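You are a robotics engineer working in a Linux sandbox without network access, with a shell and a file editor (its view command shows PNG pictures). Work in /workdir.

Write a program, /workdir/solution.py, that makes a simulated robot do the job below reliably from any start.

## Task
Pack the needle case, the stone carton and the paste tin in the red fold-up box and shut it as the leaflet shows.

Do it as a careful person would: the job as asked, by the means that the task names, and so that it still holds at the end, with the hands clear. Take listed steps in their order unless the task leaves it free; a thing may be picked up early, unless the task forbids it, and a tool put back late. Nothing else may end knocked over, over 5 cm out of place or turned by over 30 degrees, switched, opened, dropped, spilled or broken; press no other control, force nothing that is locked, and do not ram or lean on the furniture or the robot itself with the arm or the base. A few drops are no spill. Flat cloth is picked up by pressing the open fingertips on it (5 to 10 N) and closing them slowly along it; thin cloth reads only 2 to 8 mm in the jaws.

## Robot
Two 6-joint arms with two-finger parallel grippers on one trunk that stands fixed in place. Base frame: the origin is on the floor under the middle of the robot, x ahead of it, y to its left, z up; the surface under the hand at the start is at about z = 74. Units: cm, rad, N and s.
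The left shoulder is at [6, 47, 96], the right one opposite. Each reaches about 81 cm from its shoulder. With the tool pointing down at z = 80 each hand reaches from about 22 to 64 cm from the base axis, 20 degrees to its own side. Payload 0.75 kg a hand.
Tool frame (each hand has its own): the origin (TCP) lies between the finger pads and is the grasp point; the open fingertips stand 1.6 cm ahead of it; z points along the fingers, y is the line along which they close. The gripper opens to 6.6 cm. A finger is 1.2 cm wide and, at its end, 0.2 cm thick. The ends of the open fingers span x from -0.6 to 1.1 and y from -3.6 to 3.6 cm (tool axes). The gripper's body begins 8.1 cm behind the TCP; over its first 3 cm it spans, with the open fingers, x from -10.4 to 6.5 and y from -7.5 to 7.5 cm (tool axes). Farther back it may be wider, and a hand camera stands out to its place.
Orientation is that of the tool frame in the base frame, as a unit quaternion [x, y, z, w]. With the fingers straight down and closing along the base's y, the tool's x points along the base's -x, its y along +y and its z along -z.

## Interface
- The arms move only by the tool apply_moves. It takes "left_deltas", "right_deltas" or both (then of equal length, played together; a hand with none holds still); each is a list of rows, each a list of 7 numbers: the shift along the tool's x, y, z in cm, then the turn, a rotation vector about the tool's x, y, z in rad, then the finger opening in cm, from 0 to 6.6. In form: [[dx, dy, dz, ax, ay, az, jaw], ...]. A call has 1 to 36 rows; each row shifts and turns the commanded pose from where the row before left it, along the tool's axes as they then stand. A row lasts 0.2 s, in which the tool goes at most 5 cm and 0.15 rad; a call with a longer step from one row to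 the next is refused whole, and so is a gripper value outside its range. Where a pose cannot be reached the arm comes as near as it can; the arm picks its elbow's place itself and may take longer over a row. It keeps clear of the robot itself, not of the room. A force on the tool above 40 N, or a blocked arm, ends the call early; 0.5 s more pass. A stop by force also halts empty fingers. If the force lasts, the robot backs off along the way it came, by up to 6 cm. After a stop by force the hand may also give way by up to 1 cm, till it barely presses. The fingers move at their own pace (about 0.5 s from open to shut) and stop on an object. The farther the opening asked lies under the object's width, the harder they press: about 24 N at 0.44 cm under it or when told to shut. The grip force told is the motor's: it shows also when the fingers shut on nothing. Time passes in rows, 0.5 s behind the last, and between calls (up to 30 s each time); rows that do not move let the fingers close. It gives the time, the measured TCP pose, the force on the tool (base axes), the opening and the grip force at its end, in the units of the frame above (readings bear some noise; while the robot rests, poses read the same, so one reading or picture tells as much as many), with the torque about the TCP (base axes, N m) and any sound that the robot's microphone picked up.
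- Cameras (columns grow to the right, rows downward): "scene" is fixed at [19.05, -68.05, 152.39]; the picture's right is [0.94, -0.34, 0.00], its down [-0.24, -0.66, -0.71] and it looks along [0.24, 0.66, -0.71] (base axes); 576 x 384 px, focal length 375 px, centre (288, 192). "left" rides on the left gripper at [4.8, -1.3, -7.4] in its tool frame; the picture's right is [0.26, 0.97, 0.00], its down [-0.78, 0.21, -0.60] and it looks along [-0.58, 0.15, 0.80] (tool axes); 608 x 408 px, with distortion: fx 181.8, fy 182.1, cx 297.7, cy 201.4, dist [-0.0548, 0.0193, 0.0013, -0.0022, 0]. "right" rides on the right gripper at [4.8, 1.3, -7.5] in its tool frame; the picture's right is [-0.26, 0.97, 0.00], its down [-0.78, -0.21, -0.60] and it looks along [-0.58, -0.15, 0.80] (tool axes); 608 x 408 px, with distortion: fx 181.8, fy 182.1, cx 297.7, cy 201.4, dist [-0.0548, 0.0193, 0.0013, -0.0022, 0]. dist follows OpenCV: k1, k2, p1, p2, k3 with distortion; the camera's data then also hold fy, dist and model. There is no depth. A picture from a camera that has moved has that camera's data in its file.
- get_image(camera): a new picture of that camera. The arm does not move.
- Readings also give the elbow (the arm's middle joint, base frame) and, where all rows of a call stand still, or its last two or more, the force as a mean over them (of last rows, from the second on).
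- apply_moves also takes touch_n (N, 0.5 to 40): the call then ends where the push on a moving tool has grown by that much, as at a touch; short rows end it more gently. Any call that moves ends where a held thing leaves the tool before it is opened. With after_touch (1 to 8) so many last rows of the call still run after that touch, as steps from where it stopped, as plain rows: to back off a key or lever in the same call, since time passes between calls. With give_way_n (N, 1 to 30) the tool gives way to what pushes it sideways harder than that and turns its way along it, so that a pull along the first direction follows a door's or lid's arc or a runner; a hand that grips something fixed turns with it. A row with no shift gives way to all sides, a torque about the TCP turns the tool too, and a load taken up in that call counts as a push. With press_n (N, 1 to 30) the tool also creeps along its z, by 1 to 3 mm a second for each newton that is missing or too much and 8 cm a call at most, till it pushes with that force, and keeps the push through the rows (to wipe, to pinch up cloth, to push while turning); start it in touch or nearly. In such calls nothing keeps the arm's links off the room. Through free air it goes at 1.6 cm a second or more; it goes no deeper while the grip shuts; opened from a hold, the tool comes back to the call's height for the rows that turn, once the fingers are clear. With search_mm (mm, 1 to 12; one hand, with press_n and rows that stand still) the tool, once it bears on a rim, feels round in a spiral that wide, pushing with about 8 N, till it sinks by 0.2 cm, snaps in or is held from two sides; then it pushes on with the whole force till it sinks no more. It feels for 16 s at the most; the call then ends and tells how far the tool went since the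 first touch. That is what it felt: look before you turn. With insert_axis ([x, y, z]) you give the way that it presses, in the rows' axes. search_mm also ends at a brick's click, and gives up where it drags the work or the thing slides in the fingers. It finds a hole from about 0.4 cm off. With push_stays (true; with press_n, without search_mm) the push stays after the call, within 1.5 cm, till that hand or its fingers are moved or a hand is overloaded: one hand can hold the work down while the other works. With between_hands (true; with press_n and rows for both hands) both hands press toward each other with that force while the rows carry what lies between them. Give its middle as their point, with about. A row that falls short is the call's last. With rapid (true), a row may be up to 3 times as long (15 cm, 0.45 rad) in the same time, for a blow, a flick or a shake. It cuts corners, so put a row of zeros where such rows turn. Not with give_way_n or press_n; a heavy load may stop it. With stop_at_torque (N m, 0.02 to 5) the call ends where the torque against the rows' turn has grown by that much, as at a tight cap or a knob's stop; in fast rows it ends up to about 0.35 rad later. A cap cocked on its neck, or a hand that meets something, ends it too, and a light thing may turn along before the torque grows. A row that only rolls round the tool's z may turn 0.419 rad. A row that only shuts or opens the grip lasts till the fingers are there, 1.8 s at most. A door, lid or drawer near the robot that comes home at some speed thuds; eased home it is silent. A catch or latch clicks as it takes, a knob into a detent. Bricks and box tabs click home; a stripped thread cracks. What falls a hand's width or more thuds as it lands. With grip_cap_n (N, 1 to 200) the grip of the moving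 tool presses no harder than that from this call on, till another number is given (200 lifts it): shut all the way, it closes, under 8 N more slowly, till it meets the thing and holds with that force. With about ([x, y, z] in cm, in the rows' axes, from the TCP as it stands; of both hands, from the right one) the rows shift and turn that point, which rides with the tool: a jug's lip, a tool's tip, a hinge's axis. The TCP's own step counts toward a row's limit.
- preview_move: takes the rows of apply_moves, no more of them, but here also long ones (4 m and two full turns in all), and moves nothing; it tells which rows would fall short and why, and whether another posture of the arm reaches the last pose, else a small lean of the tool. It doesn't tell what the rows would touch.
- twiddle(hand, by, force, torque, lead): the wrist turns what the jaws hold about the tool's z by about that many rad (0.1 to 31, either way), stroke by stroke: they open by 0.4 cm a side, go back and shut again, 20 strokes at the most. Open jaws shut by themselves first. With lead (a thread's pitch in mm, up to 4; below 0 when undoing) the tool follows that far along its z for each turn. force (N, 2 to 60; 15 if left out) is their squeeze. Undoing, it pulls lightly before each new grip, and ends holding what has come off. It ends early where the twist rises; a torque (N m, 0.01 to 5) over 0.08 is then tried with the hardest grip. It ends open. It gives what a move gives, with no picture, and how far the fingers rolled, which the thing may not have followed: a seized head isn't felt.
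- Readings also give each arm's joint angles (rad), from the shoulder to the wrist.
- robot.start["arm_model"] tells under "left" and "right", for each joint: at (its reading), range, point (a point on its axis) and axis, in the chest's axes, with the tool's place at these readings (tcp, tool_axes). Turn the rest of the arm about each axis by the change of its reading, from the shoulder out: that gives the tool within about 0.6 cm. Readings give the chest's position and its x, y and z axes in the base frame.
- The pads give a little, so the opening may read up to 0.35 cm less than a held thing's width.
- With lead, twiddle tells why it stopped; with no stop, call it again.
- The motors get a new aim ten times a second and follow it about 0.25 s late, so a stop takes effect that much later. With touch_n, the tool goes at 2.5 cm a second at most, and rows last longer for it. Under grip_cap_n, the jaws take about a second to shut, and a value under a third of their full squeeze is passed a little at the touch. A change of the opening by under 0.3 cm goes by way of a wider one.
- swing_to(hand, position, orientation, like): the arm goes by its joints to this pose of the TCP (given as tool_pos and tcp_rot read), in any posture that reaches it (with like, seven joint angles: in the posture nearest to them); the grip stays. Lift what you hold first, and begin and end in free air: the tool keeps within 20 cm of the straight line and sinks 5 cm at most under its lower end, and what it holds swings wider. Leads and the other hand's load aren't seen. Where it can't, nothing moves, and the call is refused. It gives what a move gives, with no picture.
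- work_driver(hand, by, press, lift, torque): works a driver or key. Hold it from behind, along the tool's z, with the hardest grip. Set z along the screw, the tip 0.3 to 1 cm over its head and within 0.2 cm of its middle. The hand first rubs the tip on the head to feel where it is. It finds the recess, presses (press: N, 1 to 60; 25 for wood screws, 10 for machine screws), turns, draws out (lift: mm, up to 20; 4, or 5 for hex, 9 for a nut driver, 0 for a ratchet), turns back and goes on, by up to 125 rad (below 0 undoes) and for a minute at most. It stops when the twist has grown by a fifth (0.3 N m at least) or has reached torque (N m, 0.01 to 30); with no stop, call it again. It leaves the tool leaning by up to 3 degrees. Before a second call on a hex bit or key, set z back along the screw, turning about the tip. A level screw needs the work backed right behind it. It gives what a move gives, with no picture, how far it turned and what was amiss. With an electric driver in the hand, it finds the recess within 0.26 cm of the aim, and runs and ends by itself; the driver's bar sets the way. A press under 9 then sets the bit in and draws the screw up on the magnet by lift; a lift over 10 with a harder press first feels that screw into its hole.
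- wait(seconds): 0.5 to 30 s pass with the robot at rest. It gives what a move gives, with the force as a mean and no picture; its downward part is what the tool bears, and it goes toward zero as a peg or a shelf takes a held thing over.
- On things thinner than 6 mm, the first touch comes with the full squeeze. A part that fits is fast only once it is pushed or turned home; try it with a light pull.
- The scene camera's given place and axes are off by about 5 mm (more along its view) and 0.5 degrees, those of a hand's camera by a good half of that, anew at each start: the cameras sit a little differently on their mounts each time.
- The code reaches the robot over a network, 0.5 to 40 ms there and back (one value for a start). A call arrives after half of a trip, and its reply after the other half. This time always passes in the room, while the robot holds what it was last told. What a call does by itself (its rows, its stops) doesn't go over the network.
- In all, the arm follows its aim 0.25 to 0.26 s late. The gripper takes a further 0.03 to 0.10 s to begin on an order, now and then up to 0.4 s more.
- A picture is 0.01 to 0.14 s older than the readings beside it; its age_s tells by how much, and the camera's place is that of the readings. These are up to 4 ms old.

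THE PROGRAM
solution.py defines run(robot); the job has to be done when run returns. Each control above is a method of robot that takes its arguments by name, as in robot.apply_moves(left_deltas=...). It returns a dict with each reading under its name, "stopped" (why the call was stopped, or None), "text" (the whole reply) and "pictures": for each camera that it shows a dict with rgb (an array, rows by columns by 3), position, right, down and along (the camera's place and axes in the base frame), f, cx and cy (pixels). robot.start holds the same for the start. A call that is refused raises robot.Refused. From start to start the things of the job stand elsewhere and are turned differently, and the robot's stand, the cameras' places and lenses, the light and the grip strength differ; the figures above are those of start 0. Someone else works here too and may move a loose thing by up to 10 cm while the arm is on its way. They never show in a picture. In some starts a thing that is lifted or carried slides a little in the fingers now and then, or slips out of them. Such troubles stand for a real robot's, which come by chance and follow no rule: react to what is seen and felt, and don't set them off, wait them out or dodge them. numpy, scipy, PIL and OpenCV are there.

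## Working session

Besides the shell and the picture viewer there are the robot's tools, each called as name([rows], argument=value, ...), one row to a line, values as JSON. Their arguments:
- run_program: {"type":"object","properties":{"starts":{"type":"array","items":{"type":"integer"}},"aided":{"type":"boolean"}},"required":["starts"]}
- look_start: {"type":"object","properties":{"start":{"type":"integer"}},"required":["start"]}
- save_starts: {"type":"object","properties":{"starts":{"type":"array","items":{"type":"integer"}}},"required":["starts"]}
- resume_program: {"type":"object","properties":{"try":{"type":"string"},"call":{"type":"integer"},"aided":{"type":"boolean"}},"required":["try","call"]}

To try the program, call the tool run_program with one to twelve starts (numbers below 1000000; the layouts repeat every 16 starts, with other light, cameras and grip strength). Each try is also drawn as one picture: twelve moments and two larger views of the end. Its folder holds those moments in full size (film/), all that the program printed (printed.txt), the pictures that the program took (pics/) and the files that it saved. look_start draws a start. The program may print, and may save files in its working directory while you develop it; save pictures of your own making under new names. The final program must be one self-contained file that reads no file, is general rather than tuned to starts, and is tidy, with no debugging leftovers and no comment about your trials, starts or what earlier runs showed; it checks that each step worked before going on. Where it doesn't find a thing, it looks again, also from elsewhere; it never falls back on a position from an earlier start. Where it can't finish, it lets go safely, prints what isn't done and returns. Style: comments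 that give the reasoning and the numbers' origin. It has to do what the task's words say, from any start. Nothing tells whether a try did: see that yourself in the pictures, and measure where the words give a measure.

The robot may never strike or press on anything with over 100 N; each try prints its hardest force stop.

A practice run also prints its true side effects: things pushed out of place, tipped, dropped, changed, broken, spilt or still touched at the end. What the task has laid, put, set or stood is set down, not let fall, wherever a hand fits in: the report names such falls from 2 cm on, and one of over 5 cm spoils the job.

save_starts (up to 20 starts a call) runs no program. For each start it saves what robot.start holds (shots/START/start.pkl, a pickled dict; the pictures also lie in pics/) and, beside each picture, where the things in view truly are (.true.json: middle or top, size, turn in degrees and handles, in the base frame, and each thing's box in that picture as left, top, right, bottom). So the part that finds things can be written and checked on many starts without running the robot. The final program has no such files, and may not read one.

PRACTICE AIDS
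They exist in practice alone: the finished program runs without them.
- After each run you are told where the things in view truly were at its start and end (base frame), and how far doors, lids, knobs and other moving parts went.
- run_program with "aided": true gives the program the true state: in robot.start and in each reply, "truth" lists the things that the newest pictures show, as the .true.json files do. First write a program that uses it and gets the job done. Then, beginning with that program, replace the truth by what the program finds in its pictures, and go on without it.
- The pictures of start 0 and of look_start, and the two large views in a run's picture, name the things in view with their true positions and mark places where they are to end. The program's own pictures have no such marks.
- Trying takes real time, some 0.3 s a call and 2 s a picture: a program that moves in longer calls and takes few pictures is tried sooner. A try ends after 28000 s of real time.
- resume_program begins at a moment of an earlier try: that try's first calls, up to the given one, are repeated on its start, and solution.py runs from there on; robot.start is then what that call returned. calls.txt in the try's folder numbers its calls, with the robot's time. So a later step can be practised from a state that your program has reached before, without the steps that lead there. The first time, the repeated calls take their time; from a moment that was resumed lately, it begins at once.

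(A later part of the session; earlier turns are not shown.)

```bash
cd /workdir && cat src/4_arms.py
```

```text
# ---------------------------------------------------------------------------------------------------- the arms

OPEN = 6.6
TIP = vec(0.38, 0.0, 1.6)       # middle of the fingertips' end, in the tool frame
TIP_HALF = 0.52                 # half the width of that end
# The gripper as balls (x, y, z, radius) in the tool frame: its bar, the bracket behind, the camera and the wrist.
BODY = np.array([(0, y, -9.8, 2.4) for y in (-5.2, -2.6, 0, 2.6, 5.2)]
                + [(-7.8, 0, -10.8, 2.8), (4.8, 0, -8.3, 2.4), (0, 0, -14, 3.5), (0, 0, -20, 4)])
PLATFORM_X, PLATFORM_Z = 17.8, 83.5     # front edge of the plate that the arms stand on
LEAFLET_LEAN = 28


def with_tip(R, point, finger=0, jaw=0.0):
    """Tool pose with the end of one finger's pad (+1 or -1; 0 for the middle between them) at `point`."""
    return pose(R, point - R @ (TIP + vec(0, finger * jaw / 2, 0)))


class Kinematics:
    """Closed-form model of an arm; lengths and ranges are those of robot.start["arm_model"]."""
    UPPER, CRANK, FORE, HAND = 30.59, 0.1959, 30.0, 19.98
    LOW = vec(-3.054, -1.815, 0.035, -3.054, -1.832, -3.054)
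    HIGH = vec(3.054, 1.2217, 3.106, 3.054, 2.199, 3.054)

    def __init__(self, side):
        self.sense = -side      # the left arm's roll joints count the other way round
        self.shoulder = vec(6.0, 47.0 * side, 96.0)

    def links(self, q):
        """The tool's pose, each joint's axis and a point on it."""
        s = self.sense
        R1 = turn(UP * s * q[0])
        elbow = self.shoulder + self.UPPER * (R1 @ turn(LEFT * (q[1] + self.CRANK)))[:, 2]
        R3 = R1 @ turn(LEFT * (q[1] + q[2]))
        wrist = elbow + self.FORE * R3[:, 2]
        R4 = R3 @ turn(UP * s * q[3])
        R6 = R4 @ turn(LEFT * q[4]) @ turn(UP * s * q[5])
        axes = np.array([s * UP, R1[:, 1], R1[:, 1], s * R3[:, 2], R4[:, 1], s * R6[:, 2]])
        points = np.array([self.shoulder, self.shoulder, elbow, wrist, wrist, wrist])
        return pose(R6, wrist + self.HAND * R6[:, 2]), axes, points

    def forward(self, q):
        return self.links(q)[0]

    def solve(self, T):
        """Joint angles for the tool pose T, with the elbow up; None if the arm is too short."""
        w = T[:3, 3] - self.HAND * T[:3, 2] - self.shoulder
        if np.linalg.norm(w) >= self.UPPER + self.FORE:
            return None
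        bend = np.arccos((w @ w - self.UPPER ** 2 - self.FORE ** 2) / (2 * self.UPPER * self.FORE))
        lean = (np.arctan2(np.hypot(w[0], w[1]), w[2])
                - np.arctan2(self.FORE * np.sin(bend), self.UPPER + self.FORE * np.cos(bend)))
        s, heading = self.sense, np.arctan2(w[1], w[0])
        M = (turn(UP * heading) @ turn(LEFT * (lean + bend))).T @ T[:3, :3]
        return vec(s * heading, lean - self.CRANK, bend + self.CRANK, s * np.arctan2(M[1, 2], M[0, 2]),
                   np.arccos(np.clip(M[2, 2], -1, 1)), s * np.arctan2(M[2, 1], -M[2, 0]))


class Arm:
    """One arm. `goal` and `actual` are true tool poses; `aim` is the pose that the motors are told.

    The joints are springs with friction. So the aim leads the goal by what the friction takes, and a force is
    made by letting it lead by the joint torques over the stiffness. Both were measured on this type of arm.
    """
    STIFFNESS = vec(250, 250, 300, 70, 80, 20)      # N m per rad

    def __init__(self, name, side, readings):
        self.name, self.side, self.kin = name, side, Kinematics(side)
        # True joint angles are the readings plus `offsets`. The camera's nominal mount is that of the data sheet.
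        self.offsets = np.zeros(6)
        axes = [[0.26 * side, 0.966, 0], [-0.776, 0.208 * side, -0.595], [-0.575, 0.154 * side, 0.804]]
        u, _, vt = np.linalg.svd(np.transpose(axes))
        self.mount = pose(u @ vt, (4.83, -1.29 * side, -7.44))
        self.jaw = OPEN
        self.leaflet_x = np.inf
        self.passed = []
        self.read(readings)
        self.start_from_readings()

    def read(self, readings):
        self.joints = np.delete(readings[self.name + "_joint angles"], 2)      # the third reading is no joint
        self.width = readings[self.name + "_grip_width"]

    def start_from_readings(self):
        self.goal, self.heading, self.push = self.actual, np.zeros(6), NO_PUSH
        self.lead = self.friction(self.joints)
        self.aim = self.kin.forward(self.joints + self.lead)
        self.aim_known = False

    @property
    def actual(self):
        return self.kin.forward(self.joints + self.offsets)

    def motor_joints(self, T):
        q = self.kin.solve(T)
        if q is None:
            raise Stuck(f"the {self.name} hand does not reach {np.round(T[:3, 3], 1)}")
        return q - self.offsets

    def reaches(self, *poses, margin=0.1):
        """Whether all joints stay `margin` rad from their ends, and from a straight elbow or wrist, at the poses."""
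        for T in poses:
            if self.kin.solve(T) is None:
                return False
            q = self.motor_joints(T)
            if min(*(q - self.kin.LOW), *(self.kin.HIGH - q), q[2] - self.kin.CRANK - 0.12, q[4] - 0.03) < margin:
                return False
        return True

    def has_room(self, T):
        """Whether the gripper clears the leaflet and the platform, the latter by the motors' reckoning too."""
        (x, y, z), r = carry(T, BODY[:, :3]).T, BODY[:, 3]
        before_leaflet = (self.leaflet_x - x) * cos(LEAFLET_LEAN) + (z - TABLE_Z) * sin(LEAFLET_LEAN)
        if np.any((before_leaflet < r + 0.3) & (abs(y) < 24 + r)) or self.kin.solve(T) is None:
            return False
        x = np.minimum(x, carry(self.kin.forward(self.motor_joints(T)), BODY[:, :3])[:, 0])
        return not np.any((x - r < PLATFORM_X + 1.1) & (z - r < PLATFORM_Z))

    def hull(self, T):
        """Centres and radii of balls that cover the gripper, the fingers and the forearm."""
        fingers = [(0, s * (self.jaw / 2 + y), z, r)
                   for s in (1, -1) for y, z, r in ((0.4, 0.9, 0.7), (1.0, -1.5, 1.5), (1.5, -4.5, 2.2))]
        balls = np.vstack([BODY, fingers])
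        elbow, wrist = self.kin.links(self.motor_joints(T) + self.offsets)[2][2:4]
        return np.vstack([carry(T, balls[:, :3]), between([wrist, elbow], 5)]), np.r_[balls[:, 3], [3.4] * 5]

    def parked(self):
        """High at the arm's own end of the table, out of the way and looking toward the middle."""
        return pose(tool_axes(-UP, vec(0.6 * self.side, 1, 0)), (34, 38 * self.side, 100))

    def path(self, A, B, shares):
        """Poses on the way from A to B that is straight in joint space but never lower than the lower end."""
        a, b, floor = self.motor_joints(A), self.motor_joints(B), min(A[2, 3], B[2, 3])
        poses = [self.kin.forward(a + (b - a) * share + self.offsets) for share in shares]
        lifted = [raised(T, max(0, floor - T[2, 3])) for T in poses]
        return [high if self.kin.solve(high) is not None else T for T, high in zip(poses, lifted)]

    def friction(self, q):
        """By how much each joint's aim has to lead for it to go on as it is heading. Sag grows with the reach."""
        r = np.linalg.norm((self.kin.links(q)[2][3] - self.kin.shoulder)[:2])
        rising = vec(0.22, 0.0, 0.15, 0.3, 0.5, 0.35)
        falling = vec(-0.3, -0.4 - 0.047 * r, -0.4 - 0.012 * r, -0.25, -0.2, -0.4)
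        return np.radians((rising + falling) / 2 + self.heading * (rising - falling) / 2)

    def rows(self, points):
        """Rows for apply_moves that take the tool through [(pose, opening, push), ...]."""
        rows, joints = [], [self.motor_joints(T) for T in [self.goal] + [point[0] for point in points]]
        self.passed = []
        for (T, jaw, push), before, q in zip(points, joints, joints[1:]):
            tool, axes, anchors = self.kin.links(q)
            give = np.cross(axes, tool[:3, 3] - anchors) / 100 / self.STIFFNESS[:, None]      # rad per N
            # A joint's heading (-1 to 1) swings over within 0.1 degree of travel.
            for travel in (q - before, give @ (push - self.push)):
                self.heading = np.clip(self.heading + travel / np.radians(0.1), -1, 1)
            self.lead = self.lead + np.clip(self.friction(q) + give @ push - self.lead, -0.03, 0.03)
            aim = self.kin.forward(np.clip(q + self.lead, self.kin.LOW + 0.003, self.kin.HIGH - 0.003))
            # A row may be 5 cm and 0.15 rad long.
            distance, angle = gap(self.aim, aim)
            step = difference(self.aim, aim) * min(1.0, 4.9 / (distance + 1e-9), 0.148 / (angle + 1e-9))
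            rows.append([float(v) for v in (*step[:3], *np.radians(step[3:]), np.clip(jaw, 0, OPEN))])
            self.aim, self.goal, self.jaw, self.push = nudged(self.aim, step), T, jaw, push
            self.passed.append((self.aim, self.goal, self.jaw, self.push, self.lead, self.heading))
        return rows

    def end_at(self, row):
        """Take it that the last rows were played only up to this one, counted from 1."""
        self.aim, self.goal, self.jaw, self.push, self.lead, self.heading = self.passed[:row][-1]
        self.aim_known = False


class Robot:
    def __init__(self, link):
        self.link = link
        self.arms = Arm("left", 1, link.start), Arm("right", -1, link.start)
        self.scene_place = None
        self.clicked = False

    def other(self, arm):
        return self.arms[arm is self.arms[0]]

    def note(self, reply):
        for arm in self.arms:
            arm.read(reply)
        self.clicked |= bool(re.search(r"heard:.*click", reply["text"]))
        return reply

    def picture(self, arm=None):
        """A new picture from the arm's camera, or from the fixed one."""
        name, place = (arm.name, arm.actual @ arm.mount) if arm else ("scene", self.scene_place)
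        return Picture(self.link.get_image(camera=name)["pictures"][name], place)

    def wait(self, seconds):
        self.note(self.link.wait(seconds=seconds))

    def swing(self, arm, T):
        """Go to T by an absolute command, after which the motors' aim is known exactly."""
        q = arm.motor_joints(T)
        aim = arm.kin.forward(q)
        self.note(self.link.swing_to(hand=arm.name, position=aim[:3, 3].tolist(), like=np.insert(q, 2, 0).tolist(),
                                     orientation=Rotation.from_matrix(aim[:3, :3]).as_quat().tolist()))
        arm.aim, arm.goal, arm.lead, arm.heading, arm.push = aim, T, np.zeros(6), np.zeros(6), NO_PUSH
        arm.aim_known = True

    def follow(self, paths, speed=8.0, go_on=True):
        """Play {arm: [pose or (pose, opening) or (pose, opening, push), ...]} at `speed` cm/s.

        Tells whether the paths were played to their ends. Card that slides in the jaws is reported as a thing
        that left the tool; with `go_on` the paths are taken up again after that.
        """
        fine, last = {arm: [] for arm in paths}, {arm: (arm.goal, arm.jaw, arm.push) for arm in paths}
        for points in zip(*paths.values()):
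            points = [p if isinstance(p, tuple) else (p,) for p in points]
            points = {arm: p + last[arm][len(p):] for arm, p in zip(paths, points)}
            n = 1
            for arm in paths:
                (A, _, f), (B, _, g) = last[arm], points[arm]
                distance, angle = gap(A, B)
                n = max(n, distance / (0.2 * speed), angle / min(0.11, 0.02 * speed), np.linalg.norm(g - f) / 4)
            n = int(np.ceil(n - 1e-6))
            for arm in paths:
                (A, _, f), (B, jaw, g) = last[arm], points[arm]
                fine[arm] += [(blend(A, B, s), jaw, f + s * (g - f)) for s in np.arange(1, n + 1) / n]
            last = points
        for arm in paths:
            for T, _, _ in fine[arm]:
                arm.motor_joints(T)     # a pose out of reach is found before anything moves
        done, count, mishaps = 0, len(next(iter(fine.values()))), 0
        while done < count:
            rows = {arm.name + "_deltas": arm.rows(fine[arm][done:done + 36]) for arm in paths}
            reply = self.note(self.link.apply_moves(**rows))
            short = re.search(r"out of reach.*?row (\d+)", reply["text"])
            if reply["stopped"]:
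                # A stop resets the commands of both arms, so a hand that holds the box down has to press anew.
                pressing = {a: [(a.goal, a.jaw, a.push)] for a in self.arms if a not in paths and a.push.any()}
                for arm in self.arms:
                    arm.start_from_readings()
                if pressing:
                    self.follow(pressing)
                row = re.search(r"row (\d+).*left the tool", reply["stopped"])
                if not (go_on and row):
                    return False
                done = min(done + int(row.group(1)), count - 1)
            elif short:
                # A row that falls short ends the call, a little way off its aim.
                for arm in paths:
                    arm.end_at(int(short.group(1)))
                done += int(short.group(1))
            else:
                done += 36
                continue
            mishaps += 1
            if mishaps > 3:
                return False
        return True

    def move(self, arm, *points, **how):
        return self.follow({arm: points}, **how)

    def clearance(self, stops):
        """The least distance between the arms on their ways through the stops, each of them {arm: pose}."""
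        least = np.inf
        for A, B in zip(stops, stops[1:]):
            ways = ([arm.hull(T) for T in arm.path(A[arm], B[arm], np.linspace(0, 1, 16))] for arm in self.arms)
            for (P, r), (Q, s) in zip(*ways):
                least = min(least, np.min(np.linalg.norm(P[:, None] - Q, axis=2) - r[:, None] - s))
        return least

    def travel(self, goals):
        """Go through free air to {arm: pose}. Where the arms would meet, they first draw back toward their ends."""
        now = {arm: arm.goal for arm in self.arms}
        free = [arm for arm in self.arms if arm in goals or arm.goal[2, 3] > TABLE_Z + 8 and not arm.push.any()]
        plans, wanted = [], min(1.5, self.clearance([now] * 2) - 0.3)
        if len(free) == len(goals):
            wanted = min(wanted, self.clearance([{**now, **goals}] * 2) - 0.3)
        for share in (0, 0.12, 0.25, 0.5, 0.9):
            def drawn_back(poses):
                return {arm: arm.path(T, arm.parked(), [share])[0] if arm in free else T for arm, T in poses.items()}

            stops = [now, drawn_back(now), drawn_back({**now, **goals}), {**drawn_back(now), **goals}]
            stops = stops if share else [now, {**now, **goals}]
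            plans.append((self.clearance(stops), stops))
            if plans[-1][0] > wanted:
                break
        stops = max(plans, key=lambda plan: plan[0])[1]
        dev.say("   travel", np.round([c for c, _ in plans], 1), round(wanted, 1)) if len(plans) > 1 else None  # dev
        paths, even = {arm: [] for arm in (free if len(stops) > 2 else goals)}, np.linspace(0, 1, 30)
        for A, B in zip(stops, stops[1:]):
            # Rows are spaced so that the faster hand goes 3.2 cm or 0.1 rad in each.
            cost = np.max([[np.max(np.divide(gap(S, T), (3.2, 0.1))) for S, T in zip(poses, poses[1:])]
                           for poses in (arm.path(A[arm], B[arm], even) for arm in paths)], axis=0)
            total = np.r_[0, np.cumsum(cost + 1e-6)]
            shares = np.interp(np.linspace(0, total[-1], int(total[-1]) + 2)[1:], total, even)
            for arm in paths:
                paths[arm] += arm.path(A[arm], B[arm], shares)
        if not self.follow(paths, speed=18):
            raise Stuck("a hand met something on its way")
        for arm in goals:
            if not arm.aim_known and arm.goal[2, 3] > TABLE_Z + 7:
                with suppress(self.link.Refused):
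                    self.swing(arm, arm.goal)

    def lift(self, arms, height):
        """Take the push off and rise; gently at first, so that the card is not flicked."""
        self.follow({arm: [(arm.goal, arm.jaw, NO_PUSH)] + [raised(arm.goal, h) for h in (0.7, 1.5, height)]
                     for arm in arms})

    def lower_to(self, arm, T, start):
        """From `start` cm above T, lower the hand till the readings show it at T's height: moves end up to 0.5 off."""
        for _ in range(5):
            miss = arm.actual[2, 3] - T[2, 3]
            if miss < 0.05 or start < -1:
                break
            start -= max(0.8 * miss, 0.08)
            self.move(arm, raised(T, start), speed=2)
```

```bash
cd /workdir && cat src/7_folds.py
```

```text
# ---------------------------------------------------------------------------------------------------- working card
# Angles, forces and waiting times here were found by trial on this card. Waiting at the widest angle lets a crease
# set, so that it springs back less.

class Stance:
    """A hand at the crease frame C: jaws across the crease, camera toward the shoulder.

    The hand is tilted along the crease by the first of `tilts` with which it reaches all `spots` (x, z).
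    """

    def __init__(self, arm, C, spots=(), lean=6, tilts=(0,)):
        self.arm, self.C, self.out, self.lean = arm, C, C[:3, 0], lean
        self.outer = 1 if np.cross(self.out, -UP) @ (arm.kin.shoulder - C[:3, 3]) > 0 else -1
        self.away = np.sign(C[:3, 1] @ (C[:3, 3] - arm.kin.shoulder))
        for self.tilt in tilts:
            if arm.reaches(*(self.at(*spot) for spot in spots)):
                break

    def at(self, x, z, lean=None, jaw=OPEN, finger=1):
        """Pose with the lowest corner of the outer (or inner, -1) finger's pad at (x, z), the hand leaning outward."""
        R = tool_axes(vec(0, self.away * sin(self.tilt), -cos(self.tilt)), AHEAD * self.outer)
        R = self.C[:3, :3] @ about(LEFT, self.lean if lean is None else lean) @ R
        return with_tip(R, carry(self.C, (x, 0, z)) + UP * TIP_HALF * abs(R[2, 0]), self.outer * finger, jaw)

    def tip(self):
        """Where that corner of the outer finger is by the readings, in the frame C."""
        T = inverse(self.C) @ self.arm.actual
        return carry(T, TIP + vec(0, self.outer * self.arm.width / 2, 0)) - UP * TIP_HALF * abs(T[2, 0])

    def radial(self, angle):
        return self.out * cos(angle) + UP * sin(angle)


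def lean_at(arm, point):
    """How far the hand leans out over an edge: enough to keep the inner finger off the card, less if room is scarce."""
    return float(np.interp(min(point[0] - 24, arm.leaflet_x - 2 - point[0]), [0, 1], [4, 6]))


def pressing_pose(arm, point, tilt):
    """Shut fingers on flat card; the hand is tilted back toward its own end and leans off what stands near."""
    away = -LEFT * arm.side
    R = tool_axes(away * tan(tilt) - UP, np.cross(UP, away))
    poses = [with_tip(about(LEFT, lean * np.sign(36 - point[0])) @ R, point + UP * (CARD + TIP_HALF * sin(tilt)))
             for lean in range(20)]
    return next(filter(arm.has_room, poses), poses[0])


def least_tilt(arm, points, tilt):
    """The least tilt, from the given one on, with which the hand presses at all the points and rises from them."""
    while tilt < 42 and not arm.reaches(*(raised(pressing_pose(arm, p, tilt), h) for p in points for h in (0, 12))):
        tilt += 4
    return tilt


def press(robot, poses, force, against=NO_PUSH):
    """Press down at {arm: pose}; `against` is a sideways force that meets what the other hand will do."""
    for arm in poses:
        arm.jaw = 0.0
    robot.travel({arm: raised(T, 9) for arm, T in poses.items()})
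    robot.follow({arm: [raised(T, 1), raised(T, 0.55), raised(T, 0.15), (raised(T, 0.15), 0.0, -UP * force),
                        (raised(T, 0.15), 0.0, against - UP * force)] for arm, T in poses.items()})


def hold_down(robot, arm, point, force=20, against=NO_PUSH, tilt=32):
    """Pin the card to the table. The tilt leaves room for the other hand."""
    press(robot, {arm: pressing_pose(arm, point, least_tilt(arm, [point], tilt))}, force, against)


def drag(robot, box, shift, hands):
    """Slide the box by (x, y, yaw) with a fingertip at each of {arm: y}; the pads grip better than the table."""
    paths, ends = {}, {}
    for arm, y in hands.items():
        points = [carry(lying(*box.place + share * shift), (0, y, 0)) for share in np.linspace(0, 1, 11)]
        tilt, way = least_tilt(arm, points[::5], 10), points[-1] - points[0]
        heading = way / max(np.linalg.norm(way), 0.8)
        paths[arm] = [(raised(pressing_pose(arm, p, tilt), 0.15), 0.0, 5 * heading - 14 * UP) for p in points]
        ends[arm] = way + 0.35 * heading        # the play in the joints, which the readings do not show
    press(robot, {arm: raised(path[0][0], -0.15) for arm, path in paths.items()}, 14)
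    ends = {arm: carry(arm.actual, TIP) + way for arm, way in ends.items()}
    robot.follow(paths, speed=5)
    for _ in range(3):
        short = {arm: (end - carry(arm.actual, TIP)) * [1, 1, 0] for arm, end in ends.items()}
        if np.abs([*short.values()]).max() < 0.25:
            break
        robot.follow({arm: [pose(position=np.clip(short[arm], -1, 1)) @ arm.goal] for arm in hands}, speed=3)
    box.place = box.place + shift
    robot.lift(hands, 10)


def heave(robot, arm, C, reach, angle, push=(12, 12, 9), tilts=(16, 24, 32, 40)):
    """Swing flat card about the line C by its edge, `reach` away.

    No finger gets under card that lies flat. But a pad that pushes on the edge, against the hand that holds the
    card down, carries it up by friction. `push` is that force at 0, 20 and 45 degrees.
    """
    spots = [(reach + 1, 0), (reach + 1, 7), (reach * cos(angle), reach * sin(angle) + 3)]
    s = Stance(arm, C, spots, lean_at(arm, carry(C, (reach, 0, 0))), tilts)
    arm.jaw, beside = OPEN, s.at(reach + 0.8, 0.1)
    robot.travel({arm: raised(beside, 8)})
    robot.move(arm, raised(beside, 2.6), raised(beside, 2), raised(beside, 1.5))
    dev.tip(s, "above")  # dev
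    beside = s.at(reach + 0.8 + 0.8 * (reach + 0.8 - s.tip()[0]), 0.1)     # moves end up to 0.5 cm off
    robot.move(arm, raised(beside, 1.3), raised(beside, 0.9), speed=3)
    robot.lower_to(arm, beside, 0.9)
    dev.tip(s, "low")  # dev
    # The jaws move more finely than the arm, so they bring the pad to the edge.
    jaw = float(np.clip(OPEN - 2 * (s.tip()[0] - reach + 0.3), 3.6, 5.6))
    robot.move(arm, *[(arm.goal, opening) for opening in np.linspace(OPEN, jaw, 4)[1:]])
    dev.tip(s, "edge")  # dev

    def at(a):
        return s.at(reach * cos(a), reach * sin(a), jaw=jaw)

    robot.move(arm, (at(0), jaw, -4 * s.out - 6 * UP), (at(0), jaw, -push[0] * s.out - 3 * UP), speed=3)
    dev.tip(s, "down")  # dev
    arc = [(at(a), jaw, min(1.5, a / 8) * s.radial(a + 90) - np.interp(a, [0, 20, 45], push) * s.radial(a))
           for a in np.linspace(0, angle, 13)]
    robot.move(arm, *arc, speed=6)
    robot.wait(3)
    dev.tip(s, "top", snap=True)  # dev
    T = at(0.45 * angle)
    robot.move(arm, *[(A, jaw, force / 2) for A, _, force in arc[-2:5:-1]], (T, jaw, NO_PUSH), (T, OPEN), raised(T, 3))


def sweep(robot, arm, C, width, first, final, force):
    """Fold a panel that already stands `first` degrees off the table over to `final`, and press it there."""
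    def corner(a):
        return width * cos(a) + CARD / 2 * sin(a), width * sin(a) + CARD / 2 * (1 - cos(a))

    x, z = corner(first)
    spots = [(width + 1, 0), (0, width), (width * cos(final), 2)]
    s = Stance(arm, C, spots, lean_at(arm, carry(C, (x, 0, 0))), (30, 38))
    depth = min(z - 0.15, 1.2)      # how far down the pad reaches past the edge
    arm.jaw = OPEN
    robot.travel({arm: s.at(x + 0.8, 8)})
    robot.move(arm, s.at(x + 0.8, z - depth + 1.3))
    T = s.at(x, z - depth)
    robot.move(arm, s.at(x + 0.7, z - depth), T, (T, OPEN, -5.4 * s.out), speed=3)
    dev.tip(s, "edge")  # dev
    way = []
    for a in np.linspace(first, final, 22)[1:]:
        # Up to square the edge rides on the pad, held by friction; beyond it the fingertip bears on the panel.
        d, (x, z) = np.interp(a, [45, 85], [depth, 1.2]), corner(a)
        x, z = (x - d * sin(s.lean), z - d) if a < 85 else (x - d * cos(a), z - d * sin(a))
        push = 5 * s.radial(a + 90) - np.interp(a, [30, 70], [7.2, 0]) * s.radial(a)
        push *= np.interp(a, [first, first + 12, 120, 150], [0.7, 1, 1, force / 5])
        jaw = float(np.interp(a, [50, 100], [OPEN, 3.2]))       # keeps the inner finger off the other hand
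        way.append((s.at(x, z, jaw=jaw), jaw, push))
    robot.move(arm, *way, speed=5)
    robot.wait(10)
    dev.tip(s, "over", snap=True)  # dev
    robot.move(arm, *[(T, jaw, NO_PUSH) for T, jaw, _ in way[:9:-2]], (s.at(2.5, 7), OPEN), s.at(2.5, 9))


def twist_ear(robot, arm, box, name, final, seconds):
    """Straddle an ear from above and twist it in about its upright crease."""
    s, end, side = (1 if name.endswith("+") else -1), (-1 if name.startswith("front") else 1), "side" + name[-1]

    def at(angle, tilt, sense):
        T = box.panel(name, {side: 90, name: angle})
        edge, inward = carry(T, (13.8 * s, end * (EAR_Y + 3.3), CARD / 2)), T[:3, 2]
        # Tilt toward the shoulder gains reach, but across the ear it would bend the side wall at first.
        home = unit((arm.kin.shoulder - edge) * [1, 1, 0])
        home -= inward * max(home @ inward, -np.interp(angle, [40, 80], [0, 0.7]))
        R = tool_axes(-s * T[:3, 0] - home * tan(tilt), sense * inward)
        return with_tip(R, edge + R[:, 2] * 1.5)

    # Of the two ways round, the one with the long bracket pointing away from the other hand is tried first.
    senses = sorted((1, -1), key=lambda sense: at(70, 0, sense)[:3, 0] @ box.way(0, end))
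    choices = [(tilt, sense) for tilt in (0, 8, 14, 20, 26) for sense in senses]
    how = next((how for how in choices if arm.reaches(
        raised(at(box.angles[name], *how), 5), *(at(a, *how) for a in np.linspace(box.angles[name], final, 16)))), None)
    if not how:
        raise Stuck(f"the {arm.name} hand does not reach the {name[:-1]}")
    arm.jaw = 5.5
    robot.travel({arm: raised(at(box.angles[name], *how), 5)})
    look(robot, box, [arm], {side: box.angles[side], name: box.angles[name]})
    first, rest = box.angles[name], 0.56 * final
    T = at(first, *how)
    # The jaws stay wider than the card, so that it can slide in them.
    way = [(at(a, *how), 0.45 if a < 45 else 0.85) for a in np.linspace(first, final, 15)]
    robot.move(arm, raised(T, 3), T, (T, 0.45), T, T, *way, speed=7)
    robot.wait(seconds)
    dev.snap(name, arm)  # dev
    T = at(rest, *how)
    robot.move(arm, *[at(a, *how) for a in np.linspace(final, rest, 6)], (T, 2.5), raised(T, 5))
    box.angles[name] = rest


def squeeze_ear(robot, arm, box, name):
    """With one finger outside the side wall, push the ear on with the other and press it to the wall."""
    s, end, side = (1 if name.endswith("+") else -1), (-1 if name.startswith("front") else 1), "side" + name[-1]
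    wall, away = box.panel(side, {side: 90}), box.way(0, -end)
    R = tool_axes(away * tan(16) - s * wall[:3, 0], np.cross(UP, away))

    def at(y, jaw, clear=CARD / 2, up=0.0):
        return raised(with_tip(R, carry(wall, (11.5 * s, end * (EAR_Y + y), jaw / 2 - clear))), up), jaw

    arm.jaw = 5.3
    robot.travel({arm: at(5, 5.3, 1.4, 5)[0]})
    robot.move(arm, at(5, 5.3, 1.4), at(-3, 5.3, 1.4), *[at(-3, jaw) for jaw in np.linspace(4, 2, 4)], speed=7)
    robot.wait(8)
    dev.snap(name, arm)  # dev
    robot.move(arm, at(-3, 4.0), at(-3, 5.3, 1.4), at(1, 5.3, 1.4), at(1, 5.3, 1.4, 5.5))
    box.angles[name] = 92


def nudge_side(robot, arm, box, name):
    """Push a side wall that has sagged a little past square."""
    s = Stance(arm, box.crease(name, -5), [(3, 3.5), (2.2, 9)], 0, (0, 10, 20, 30))
    above, beside, pushed = (s.at(x, z, jaw=4.5) for x, z in ((2.2, 9), (2.2, 3.6), (-0.1, 3.6)))
    arm.jaw = 4.5
    robot.travel({arm: above})
    robot.move(arm, beside, pushed, pushed, pushed, beside, above, speed=7)
    box.angles[name] = 85


class Hem:
    """A hand that holds the free end of a row of panels. A shape gives the angles of the row's creases."""
    DEPTH = 2.0     # how far the fingers reach in over the edge

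    def __init__(self, arm, box, row, width):
        self.arm, self.box, self.row, self.width = arm, box, row, width
        self.stance = Stance(arm, box.crease(row[0]))

    def at(self, shape, jaw=None, back=0.0):
        """Pose and opening with the edge on the outer finger's pad."""
        _, crease, axis, _ = PANELS[self.row[-1]]
        T = inverse(self.stance.C) @ self.box.panel(self.row[-1], dict(zip(self.row, shape)))
        x, _, z = carry(T, crease * [1, 1, 0] + np.cross(UP, axis) * self.width)
        # Near the table the hand cannot lie as flat as the card, and the jaws stay open by what that takes.
        slope = max(np.interp(z, [2, 10], [45, 25]), sum(shape))
        if jaw is None:
            jaw = CARD + self.DEPTH * tan(slope - sum(shape)) if slope > sum(shape) + 3 else 0.0
        x, z = x - self.DEPTH * cos(slope), max(z - self.DEPTH * sin(slope), 0.2)
        return self.stance.at(x + back, z, 90 - slope, max(jaw, CARD)), jaw

    def way(self, *shapes, push=NO_PUSH):
        shapes = between(shapes, 8)
        return [(*self.at(shape), push * (k + 1) / len(shapes)) for k, shape in enumerate(shapes)]

    def release(self, robot, shape):
        T, _ = self.at(shape)
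        robot.move(self.arm, (T, 0.0, NO_PUSH), (T, 3.5), T, backed(T, 4))
        self.box.angles.update(zip(self.row, shape))


def curl_front(robot, arm, holder, box):
    """Scoop up the inner wall's raised edge and break all three creases of the front in."""
    hem = Hem(arm, box, ("front", "top", "inner"), INNER)
    now = [box.angles[name] for name in hem.row]
    T, arm.jaw = hem.at(now, 3.2, 2.8)
    robot.travel({arm: raised(T, 6)})
    robot.move(arm, raised(T, 1), speed=6)
    robot.move(arm, T, hem.at(now, 3.2), hem.at(now, 2.3), hem.at(now), speed=3)
    dev.snap("taken", arm)  # dev
    # Pulled taut, the row bends at the front wall's foot; rolled toward the hand, it bends at the two outer creases.
    gripped, pulled, eased, curled, rest = (3, 23, 23), (50, 18, 18), (22, 25, 25), (20, 30, 92), (26, 15, 55)
    robot.move(arm, *hem.way(now, gripped), *hem.way(gripped, pulled, push=5 * hem.stance.radial(140)), speed=5)
    robot.wait(3)
    dev.snap("pulled", arm)  # dev
    robot.move(arm, *hem.way(pulled, eased), speed=5)
    robot.lift([holder], 9)
    robot.travel({holder: holder.parked()})
    robot.move(arm, *hem.way(eased, curled), speed=7)
    robot.wait(8)
    dev.snap("curled", arm)  # dev
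    robot.move(arm, *hem.way(curled, rest), speed=7)
    hem.release(robot, rest)


def roll_front(robot, arm, holder, box, near):
    """Push the front wall up with the outer finger, bring the inner one down on the inner wall and squeeze."""
    s, first = Stance(arm, box.crease("front", -5 * near)), box.angles["front"]

    def on_wall(a, r):
        return r * cos(a) + CARD / 2 * sin(a), r * sin(a) + CARD / 2 * (1 - cos(a))

    x, z = on_wall(first, 4.9)
    arm.jaw = OPEN
    robot.travel({arm: s.at(x + 2.5, z + 7, 25)})
    robot.move(arm, s.at(x + 1.5, 0.8, 30), speed=6)
    way = []
    for a, lean in zip(np.linspace(first, 88, 12), np.linspace(30, 60, 12)):
        x, z = on_wall(a, 4.9)
        x, z = (x - 1.2 * sin(lean), z - 1.2 * cos(lean)) if a + lean < 90 else on_wall(a, 3.8)
        way.append((s.at(x, max(z, 0.5), lean), OPEN, 4 * s.radial(a + 90)))
    robot.move(arm, *way, speed=5)
    dev.tip(s, "up", snap=True)  # dev
    # The hand rights itself about the outer fingertip, and the inner finger folds the inner wall over the ears.
    robot.move(arm, *[(s.at(0.25, z, lean, jaw), jaw, -3 * s.out - down * UP) for lean, jaw, z, down in (
        (56, 5.8, 4, 0), (52, 5.2, 4, 0), (47, 4.7, 4, 0), (42, 4.3, 4, 0), (33, 4.1, 4, 0), (25, 3.9, 3.9, 2),
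        (12, 3.7, 3.6, 8), (3, 3.6, 3.4, 14))], speed=4)
    dev.tip(s, "over", snap=True)  # dev
    # Squeezing wedges the hand up, so it presses down and shuts only as far as it has got down.
    for _ in range(20):
        z = s.tip()[2]
        jaw = max(1.0, min(arm.width - 0.8, np.interp(z, [1.8, 2.6, 3.3], [1, 2, 3])))
        T = s.at(0.2, max(z - 0.2, 1.6), 0, arm.width)
        robot.move(arm, (T, jaw, -np.interp(z, [1.6, 2.3], [2, 16]) * UP), *[T] * 5, speed=4, go_on=False)
        dev.tip(s, "squeeze")  # dev
        if arm.width < 1.5:
            break
    T = s.at(0.2, s.tip()[2], 0, 1.05)
    robot.move(arm, (T, 1.1, -2 * UP))
    dev.tip(s, "home", snap=True)  # dev
    # The tabs drop into their slots once the other hand presses the ridge flat while the jaws work the wall.
    robot.lift([holder], 7)
    R = about(LEFT, -15) @ pressing_pose(holder, box.at(0, 0), 25)[:3, :3]
    robot.clicked = False
    for inward in (0.35, 0.05, 0.65):
        middle = carry(inverse(box.frame) @ arm.actual, TIP)[1]
        B = pose(R, box.at(6 * near, middle + inward, 4.9) - R @ (TIP + AHEAD * TIP_HALF))
        robot.move(holder, raised(B, 2.5))
        robot.move(holder, raised(B, 0.8), B, (B, 0.0, -16 * UP), B, B, speed=4)
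        for jaw in (0.0, 1.3, 0.0, 1.5):
            if not robot.clicked:
                robot.move(arm, (T, jaw), *[T] * 5)
                dev.tip(s, "jaw %g" % jaw, snap=True)  # dev
        if robot.clicked:
            robot.follow({arm: [(T, 1.5)] * 6, holder: [(B, 0.0, -22 * UP)] * 6})
            break
        robot.lift([holder], 2.5)
    robot.lift([holder], 6)
    robot.move(arm, (T, 3.0 if robot.clicked else OPEN, NO_PUSH), T, T, raised(T, 8))


def grip_front(robot, arm, box):
    """Hold the box by its finished front wall, which is 1 cm thick."""
    T = Stance(arm, box.crease("front")).at(CARD / 2, 3.0, 0, 1.05)
    arm.jaw = 3.2
    robot.travel({arm: raised(T, 6)})
    robot.move(arm, T, (T, 0.6), T, T, (T, 0.6, -4 * UP))


def raise_back(robot, arm, box, near):
    """Take the near wing as a handle and swing the lid up about the back wall's crease."""
    wing = "wing" + SIGN[near]

    def at(back):
        T = box.panel(wing, {**box.angles, "back": back})
        R = tool_axes(-near * T[:3, 0] * cos(48) - T[:3, 1] * sin(48), np.cross(UP, box.way(0, -1)))
        return with_tip(R, carry(T, (10.8 * near, 23.5, CARD / 2)))

    first = box.angles["back"]
    T, arm.jaw = at(first), 3.0
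    robot.travel({arm: raised(T, 6)})
    robot.move(arm, T, (T, 0.0), T, T, speed=6)
    dev.say("   wing", arm.width)  # dev
    robot.move(arm, *[at(a) for a in np.linspace(first, 82, 11)], speed=9)
    dev.snap("lifted", None)  # dev
    T = at(36)
    robot.move(arm, *[at(a) for a in (70, 58, 46)], T, (T, 3.0), T, T, backed(T, 7), speed=9)


def fold_flap(robot, arm, box):
    """Take the flap, which now stands free in the air, and curl it over."""
    hem = Hem(arm, box, ("back", "lid", "flap"), FLAP)
    back, lid, flap = (box.angles[name] for name in hem.row)
    now, rest = (back - 2, lid, max(35 - back - lid, flap)), (30, 3, 66)
    T, arm.jaw = hem.at(now)[0], OPEN
    robot.travel({arm: backed(T, 6)})
    robot.move(arm, T, (T, 0.0), T, T, T)
    dev.say("   flap", arm.width)  # dev
    robot.move(arm, *hem.way(now, (20, 12, 30), (14, 8, 115)), speed=9)
    robot.wait(3)
    dev.snap("curled", arm)  # dev
    robot.move(arm, *hem.way((14, 8, 115), rest), speed=9)
    hem.release(robot, rest)


def shut_lid(robot, fore_arm, aft_arm, box):
    """One hand brings the lid over and holds the rear corner; the other steers the flap in behind the front wall."""
    fore, rear = Stance(fore_arm, box.crease("front")), Stance(aft_arm, box.crease("back"))

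    def under_lid(back, lid, r, lean, jaw, off=0.3):
        """The inner finger on the lid's outside, r from its crease."""
        x = WALL * cos(back) + r * cos(back + lid) + off * sin(back + lid)
        z = WALL * sin(back) + r * sin(back + lid) - off * cos(back + lid) + CARD / 2
        return rear.at(x, z, lean, jaw, -1), jaw

    def on_lid(gape, lean, jaw, r=14.1):
        """The other hand's inner finger on top of the lid, which gapes by that angle."""
        return fore.at(r * cos(gape) - 2 * WALL_Y, HEIGHT + r * sin(gape), lean, jaw, -1), jaw

    # A fingertip before the front wall keeps the box from sliding while the lid is pushed up from behind.
    fore_arm.jaw = aft_arm.jaw = 0.0
    back, lid = box.angles["back"], box.angles["lid"]
    T, _ = under_lid(back - 4, lid, 13.3, 68, 0.0, 1.0)
    robot.travel({fore_arm: fore.at(2.5, 9, 50, 0), aft_arm: backed(T, 8)})
    robot.follow({fore_arm: [fore.at(2.5, 3.5, 50, 0), fore.at(0.45, 3, 50, 0)], aft_arm: [backed(T, 4), T]})
    shapes = [(50, 10, 13, 68, 0), (62, 28, 11, 66, 1), (72, 38, 7.5, 65, 5.5), (80, 40, 5.8, 65, OPEN)]
    shapes = [(back, lid, 13.3, 68, 0)] + [shape for shape in shapes[:-1] if shape[0] > back] + shapes[-1:]
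    robot.move(aft_arm, *[under_lid(*shape) for shape in between(shapes, 4)])
    dev.snap("raised", None)  # dev
    # With the outer fingertip on the back wall the hand tips forward, and the inner finger takes the lid down.
    robot.move(aft_arm, (rear.at(0.1, 3.8, 65), OPEN, -2.5 * rear.out), speed=4)
    robot.move(aft_arm, *[rear.at(0.1, 3.8, lean) for lean in np.linspace(60, 33, 6)], speed=5)
    dev.tip(rear, "low", snap=fore_arm)  # dev
    # The flap rests at about 65 degrees and would miss the box: the outer finger holds it in as the lid goes down.
    robot.move(fore_arm, fore.at(5, 5, 50, 0), (fore.at(5, 14, 35, 0), 6.2), on_lid(44, 15, 6.2), speed=9)
    robot.move(fore_arm, on_lid(32, 15, 6.2), on_lid(25, 15, 6.2), on_lid(19, 16, 6.2), speed=5)
    dev.snap("at flap", fore_arm)  # dev
    shapes = [(19, 16, 6.2), (19, 20, 4.7), (19, 31, 3.4), (18, 45, 2.6)]
    robot.move(fore_arm, *[on_lid(*shape) for shape in between(shapes, 4)], speed=4)
    dev.snap("pushed", fore_arm)  # dev
    robot.move(fore_arm, on_lid(14, 45, 2.6), on_lid(10.5, 44, 2.6), speed=3)
    dev.snap("entered", fore_arm)  # dev
    robot.move(aft_arm, rear.at(0.15, 3.8, 24), (rear.at(0.15, 3.7, 14), OPEN, -3 * UP - 1.5 * rear.out), speed=5)
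    # Nothing stops the lid when it is level, so it is pressed down by position.
    T = on_lid(0, 40, 0.0, 14.0)[0]
    robot.move(fore_arm, backed(fore_arm.goal, 3), on_lid(20, 40, 0.0, 13.5), raised(T, 1.5), raised(T, 0.3), speed=5)
    robot.lower_to(fore_arm, T, 0.3)
    dev.tip(fore, "shut", snap=True)  # dev
    T = aft_arm.goal
    robot.move(aft_arm, (T, OPEN, -5 * rear.out), T, T, (T, OPEN, NO_PUSH), backed(T, 2), backed(T, 10))
    robot.lift([fore_arm], 10)
```

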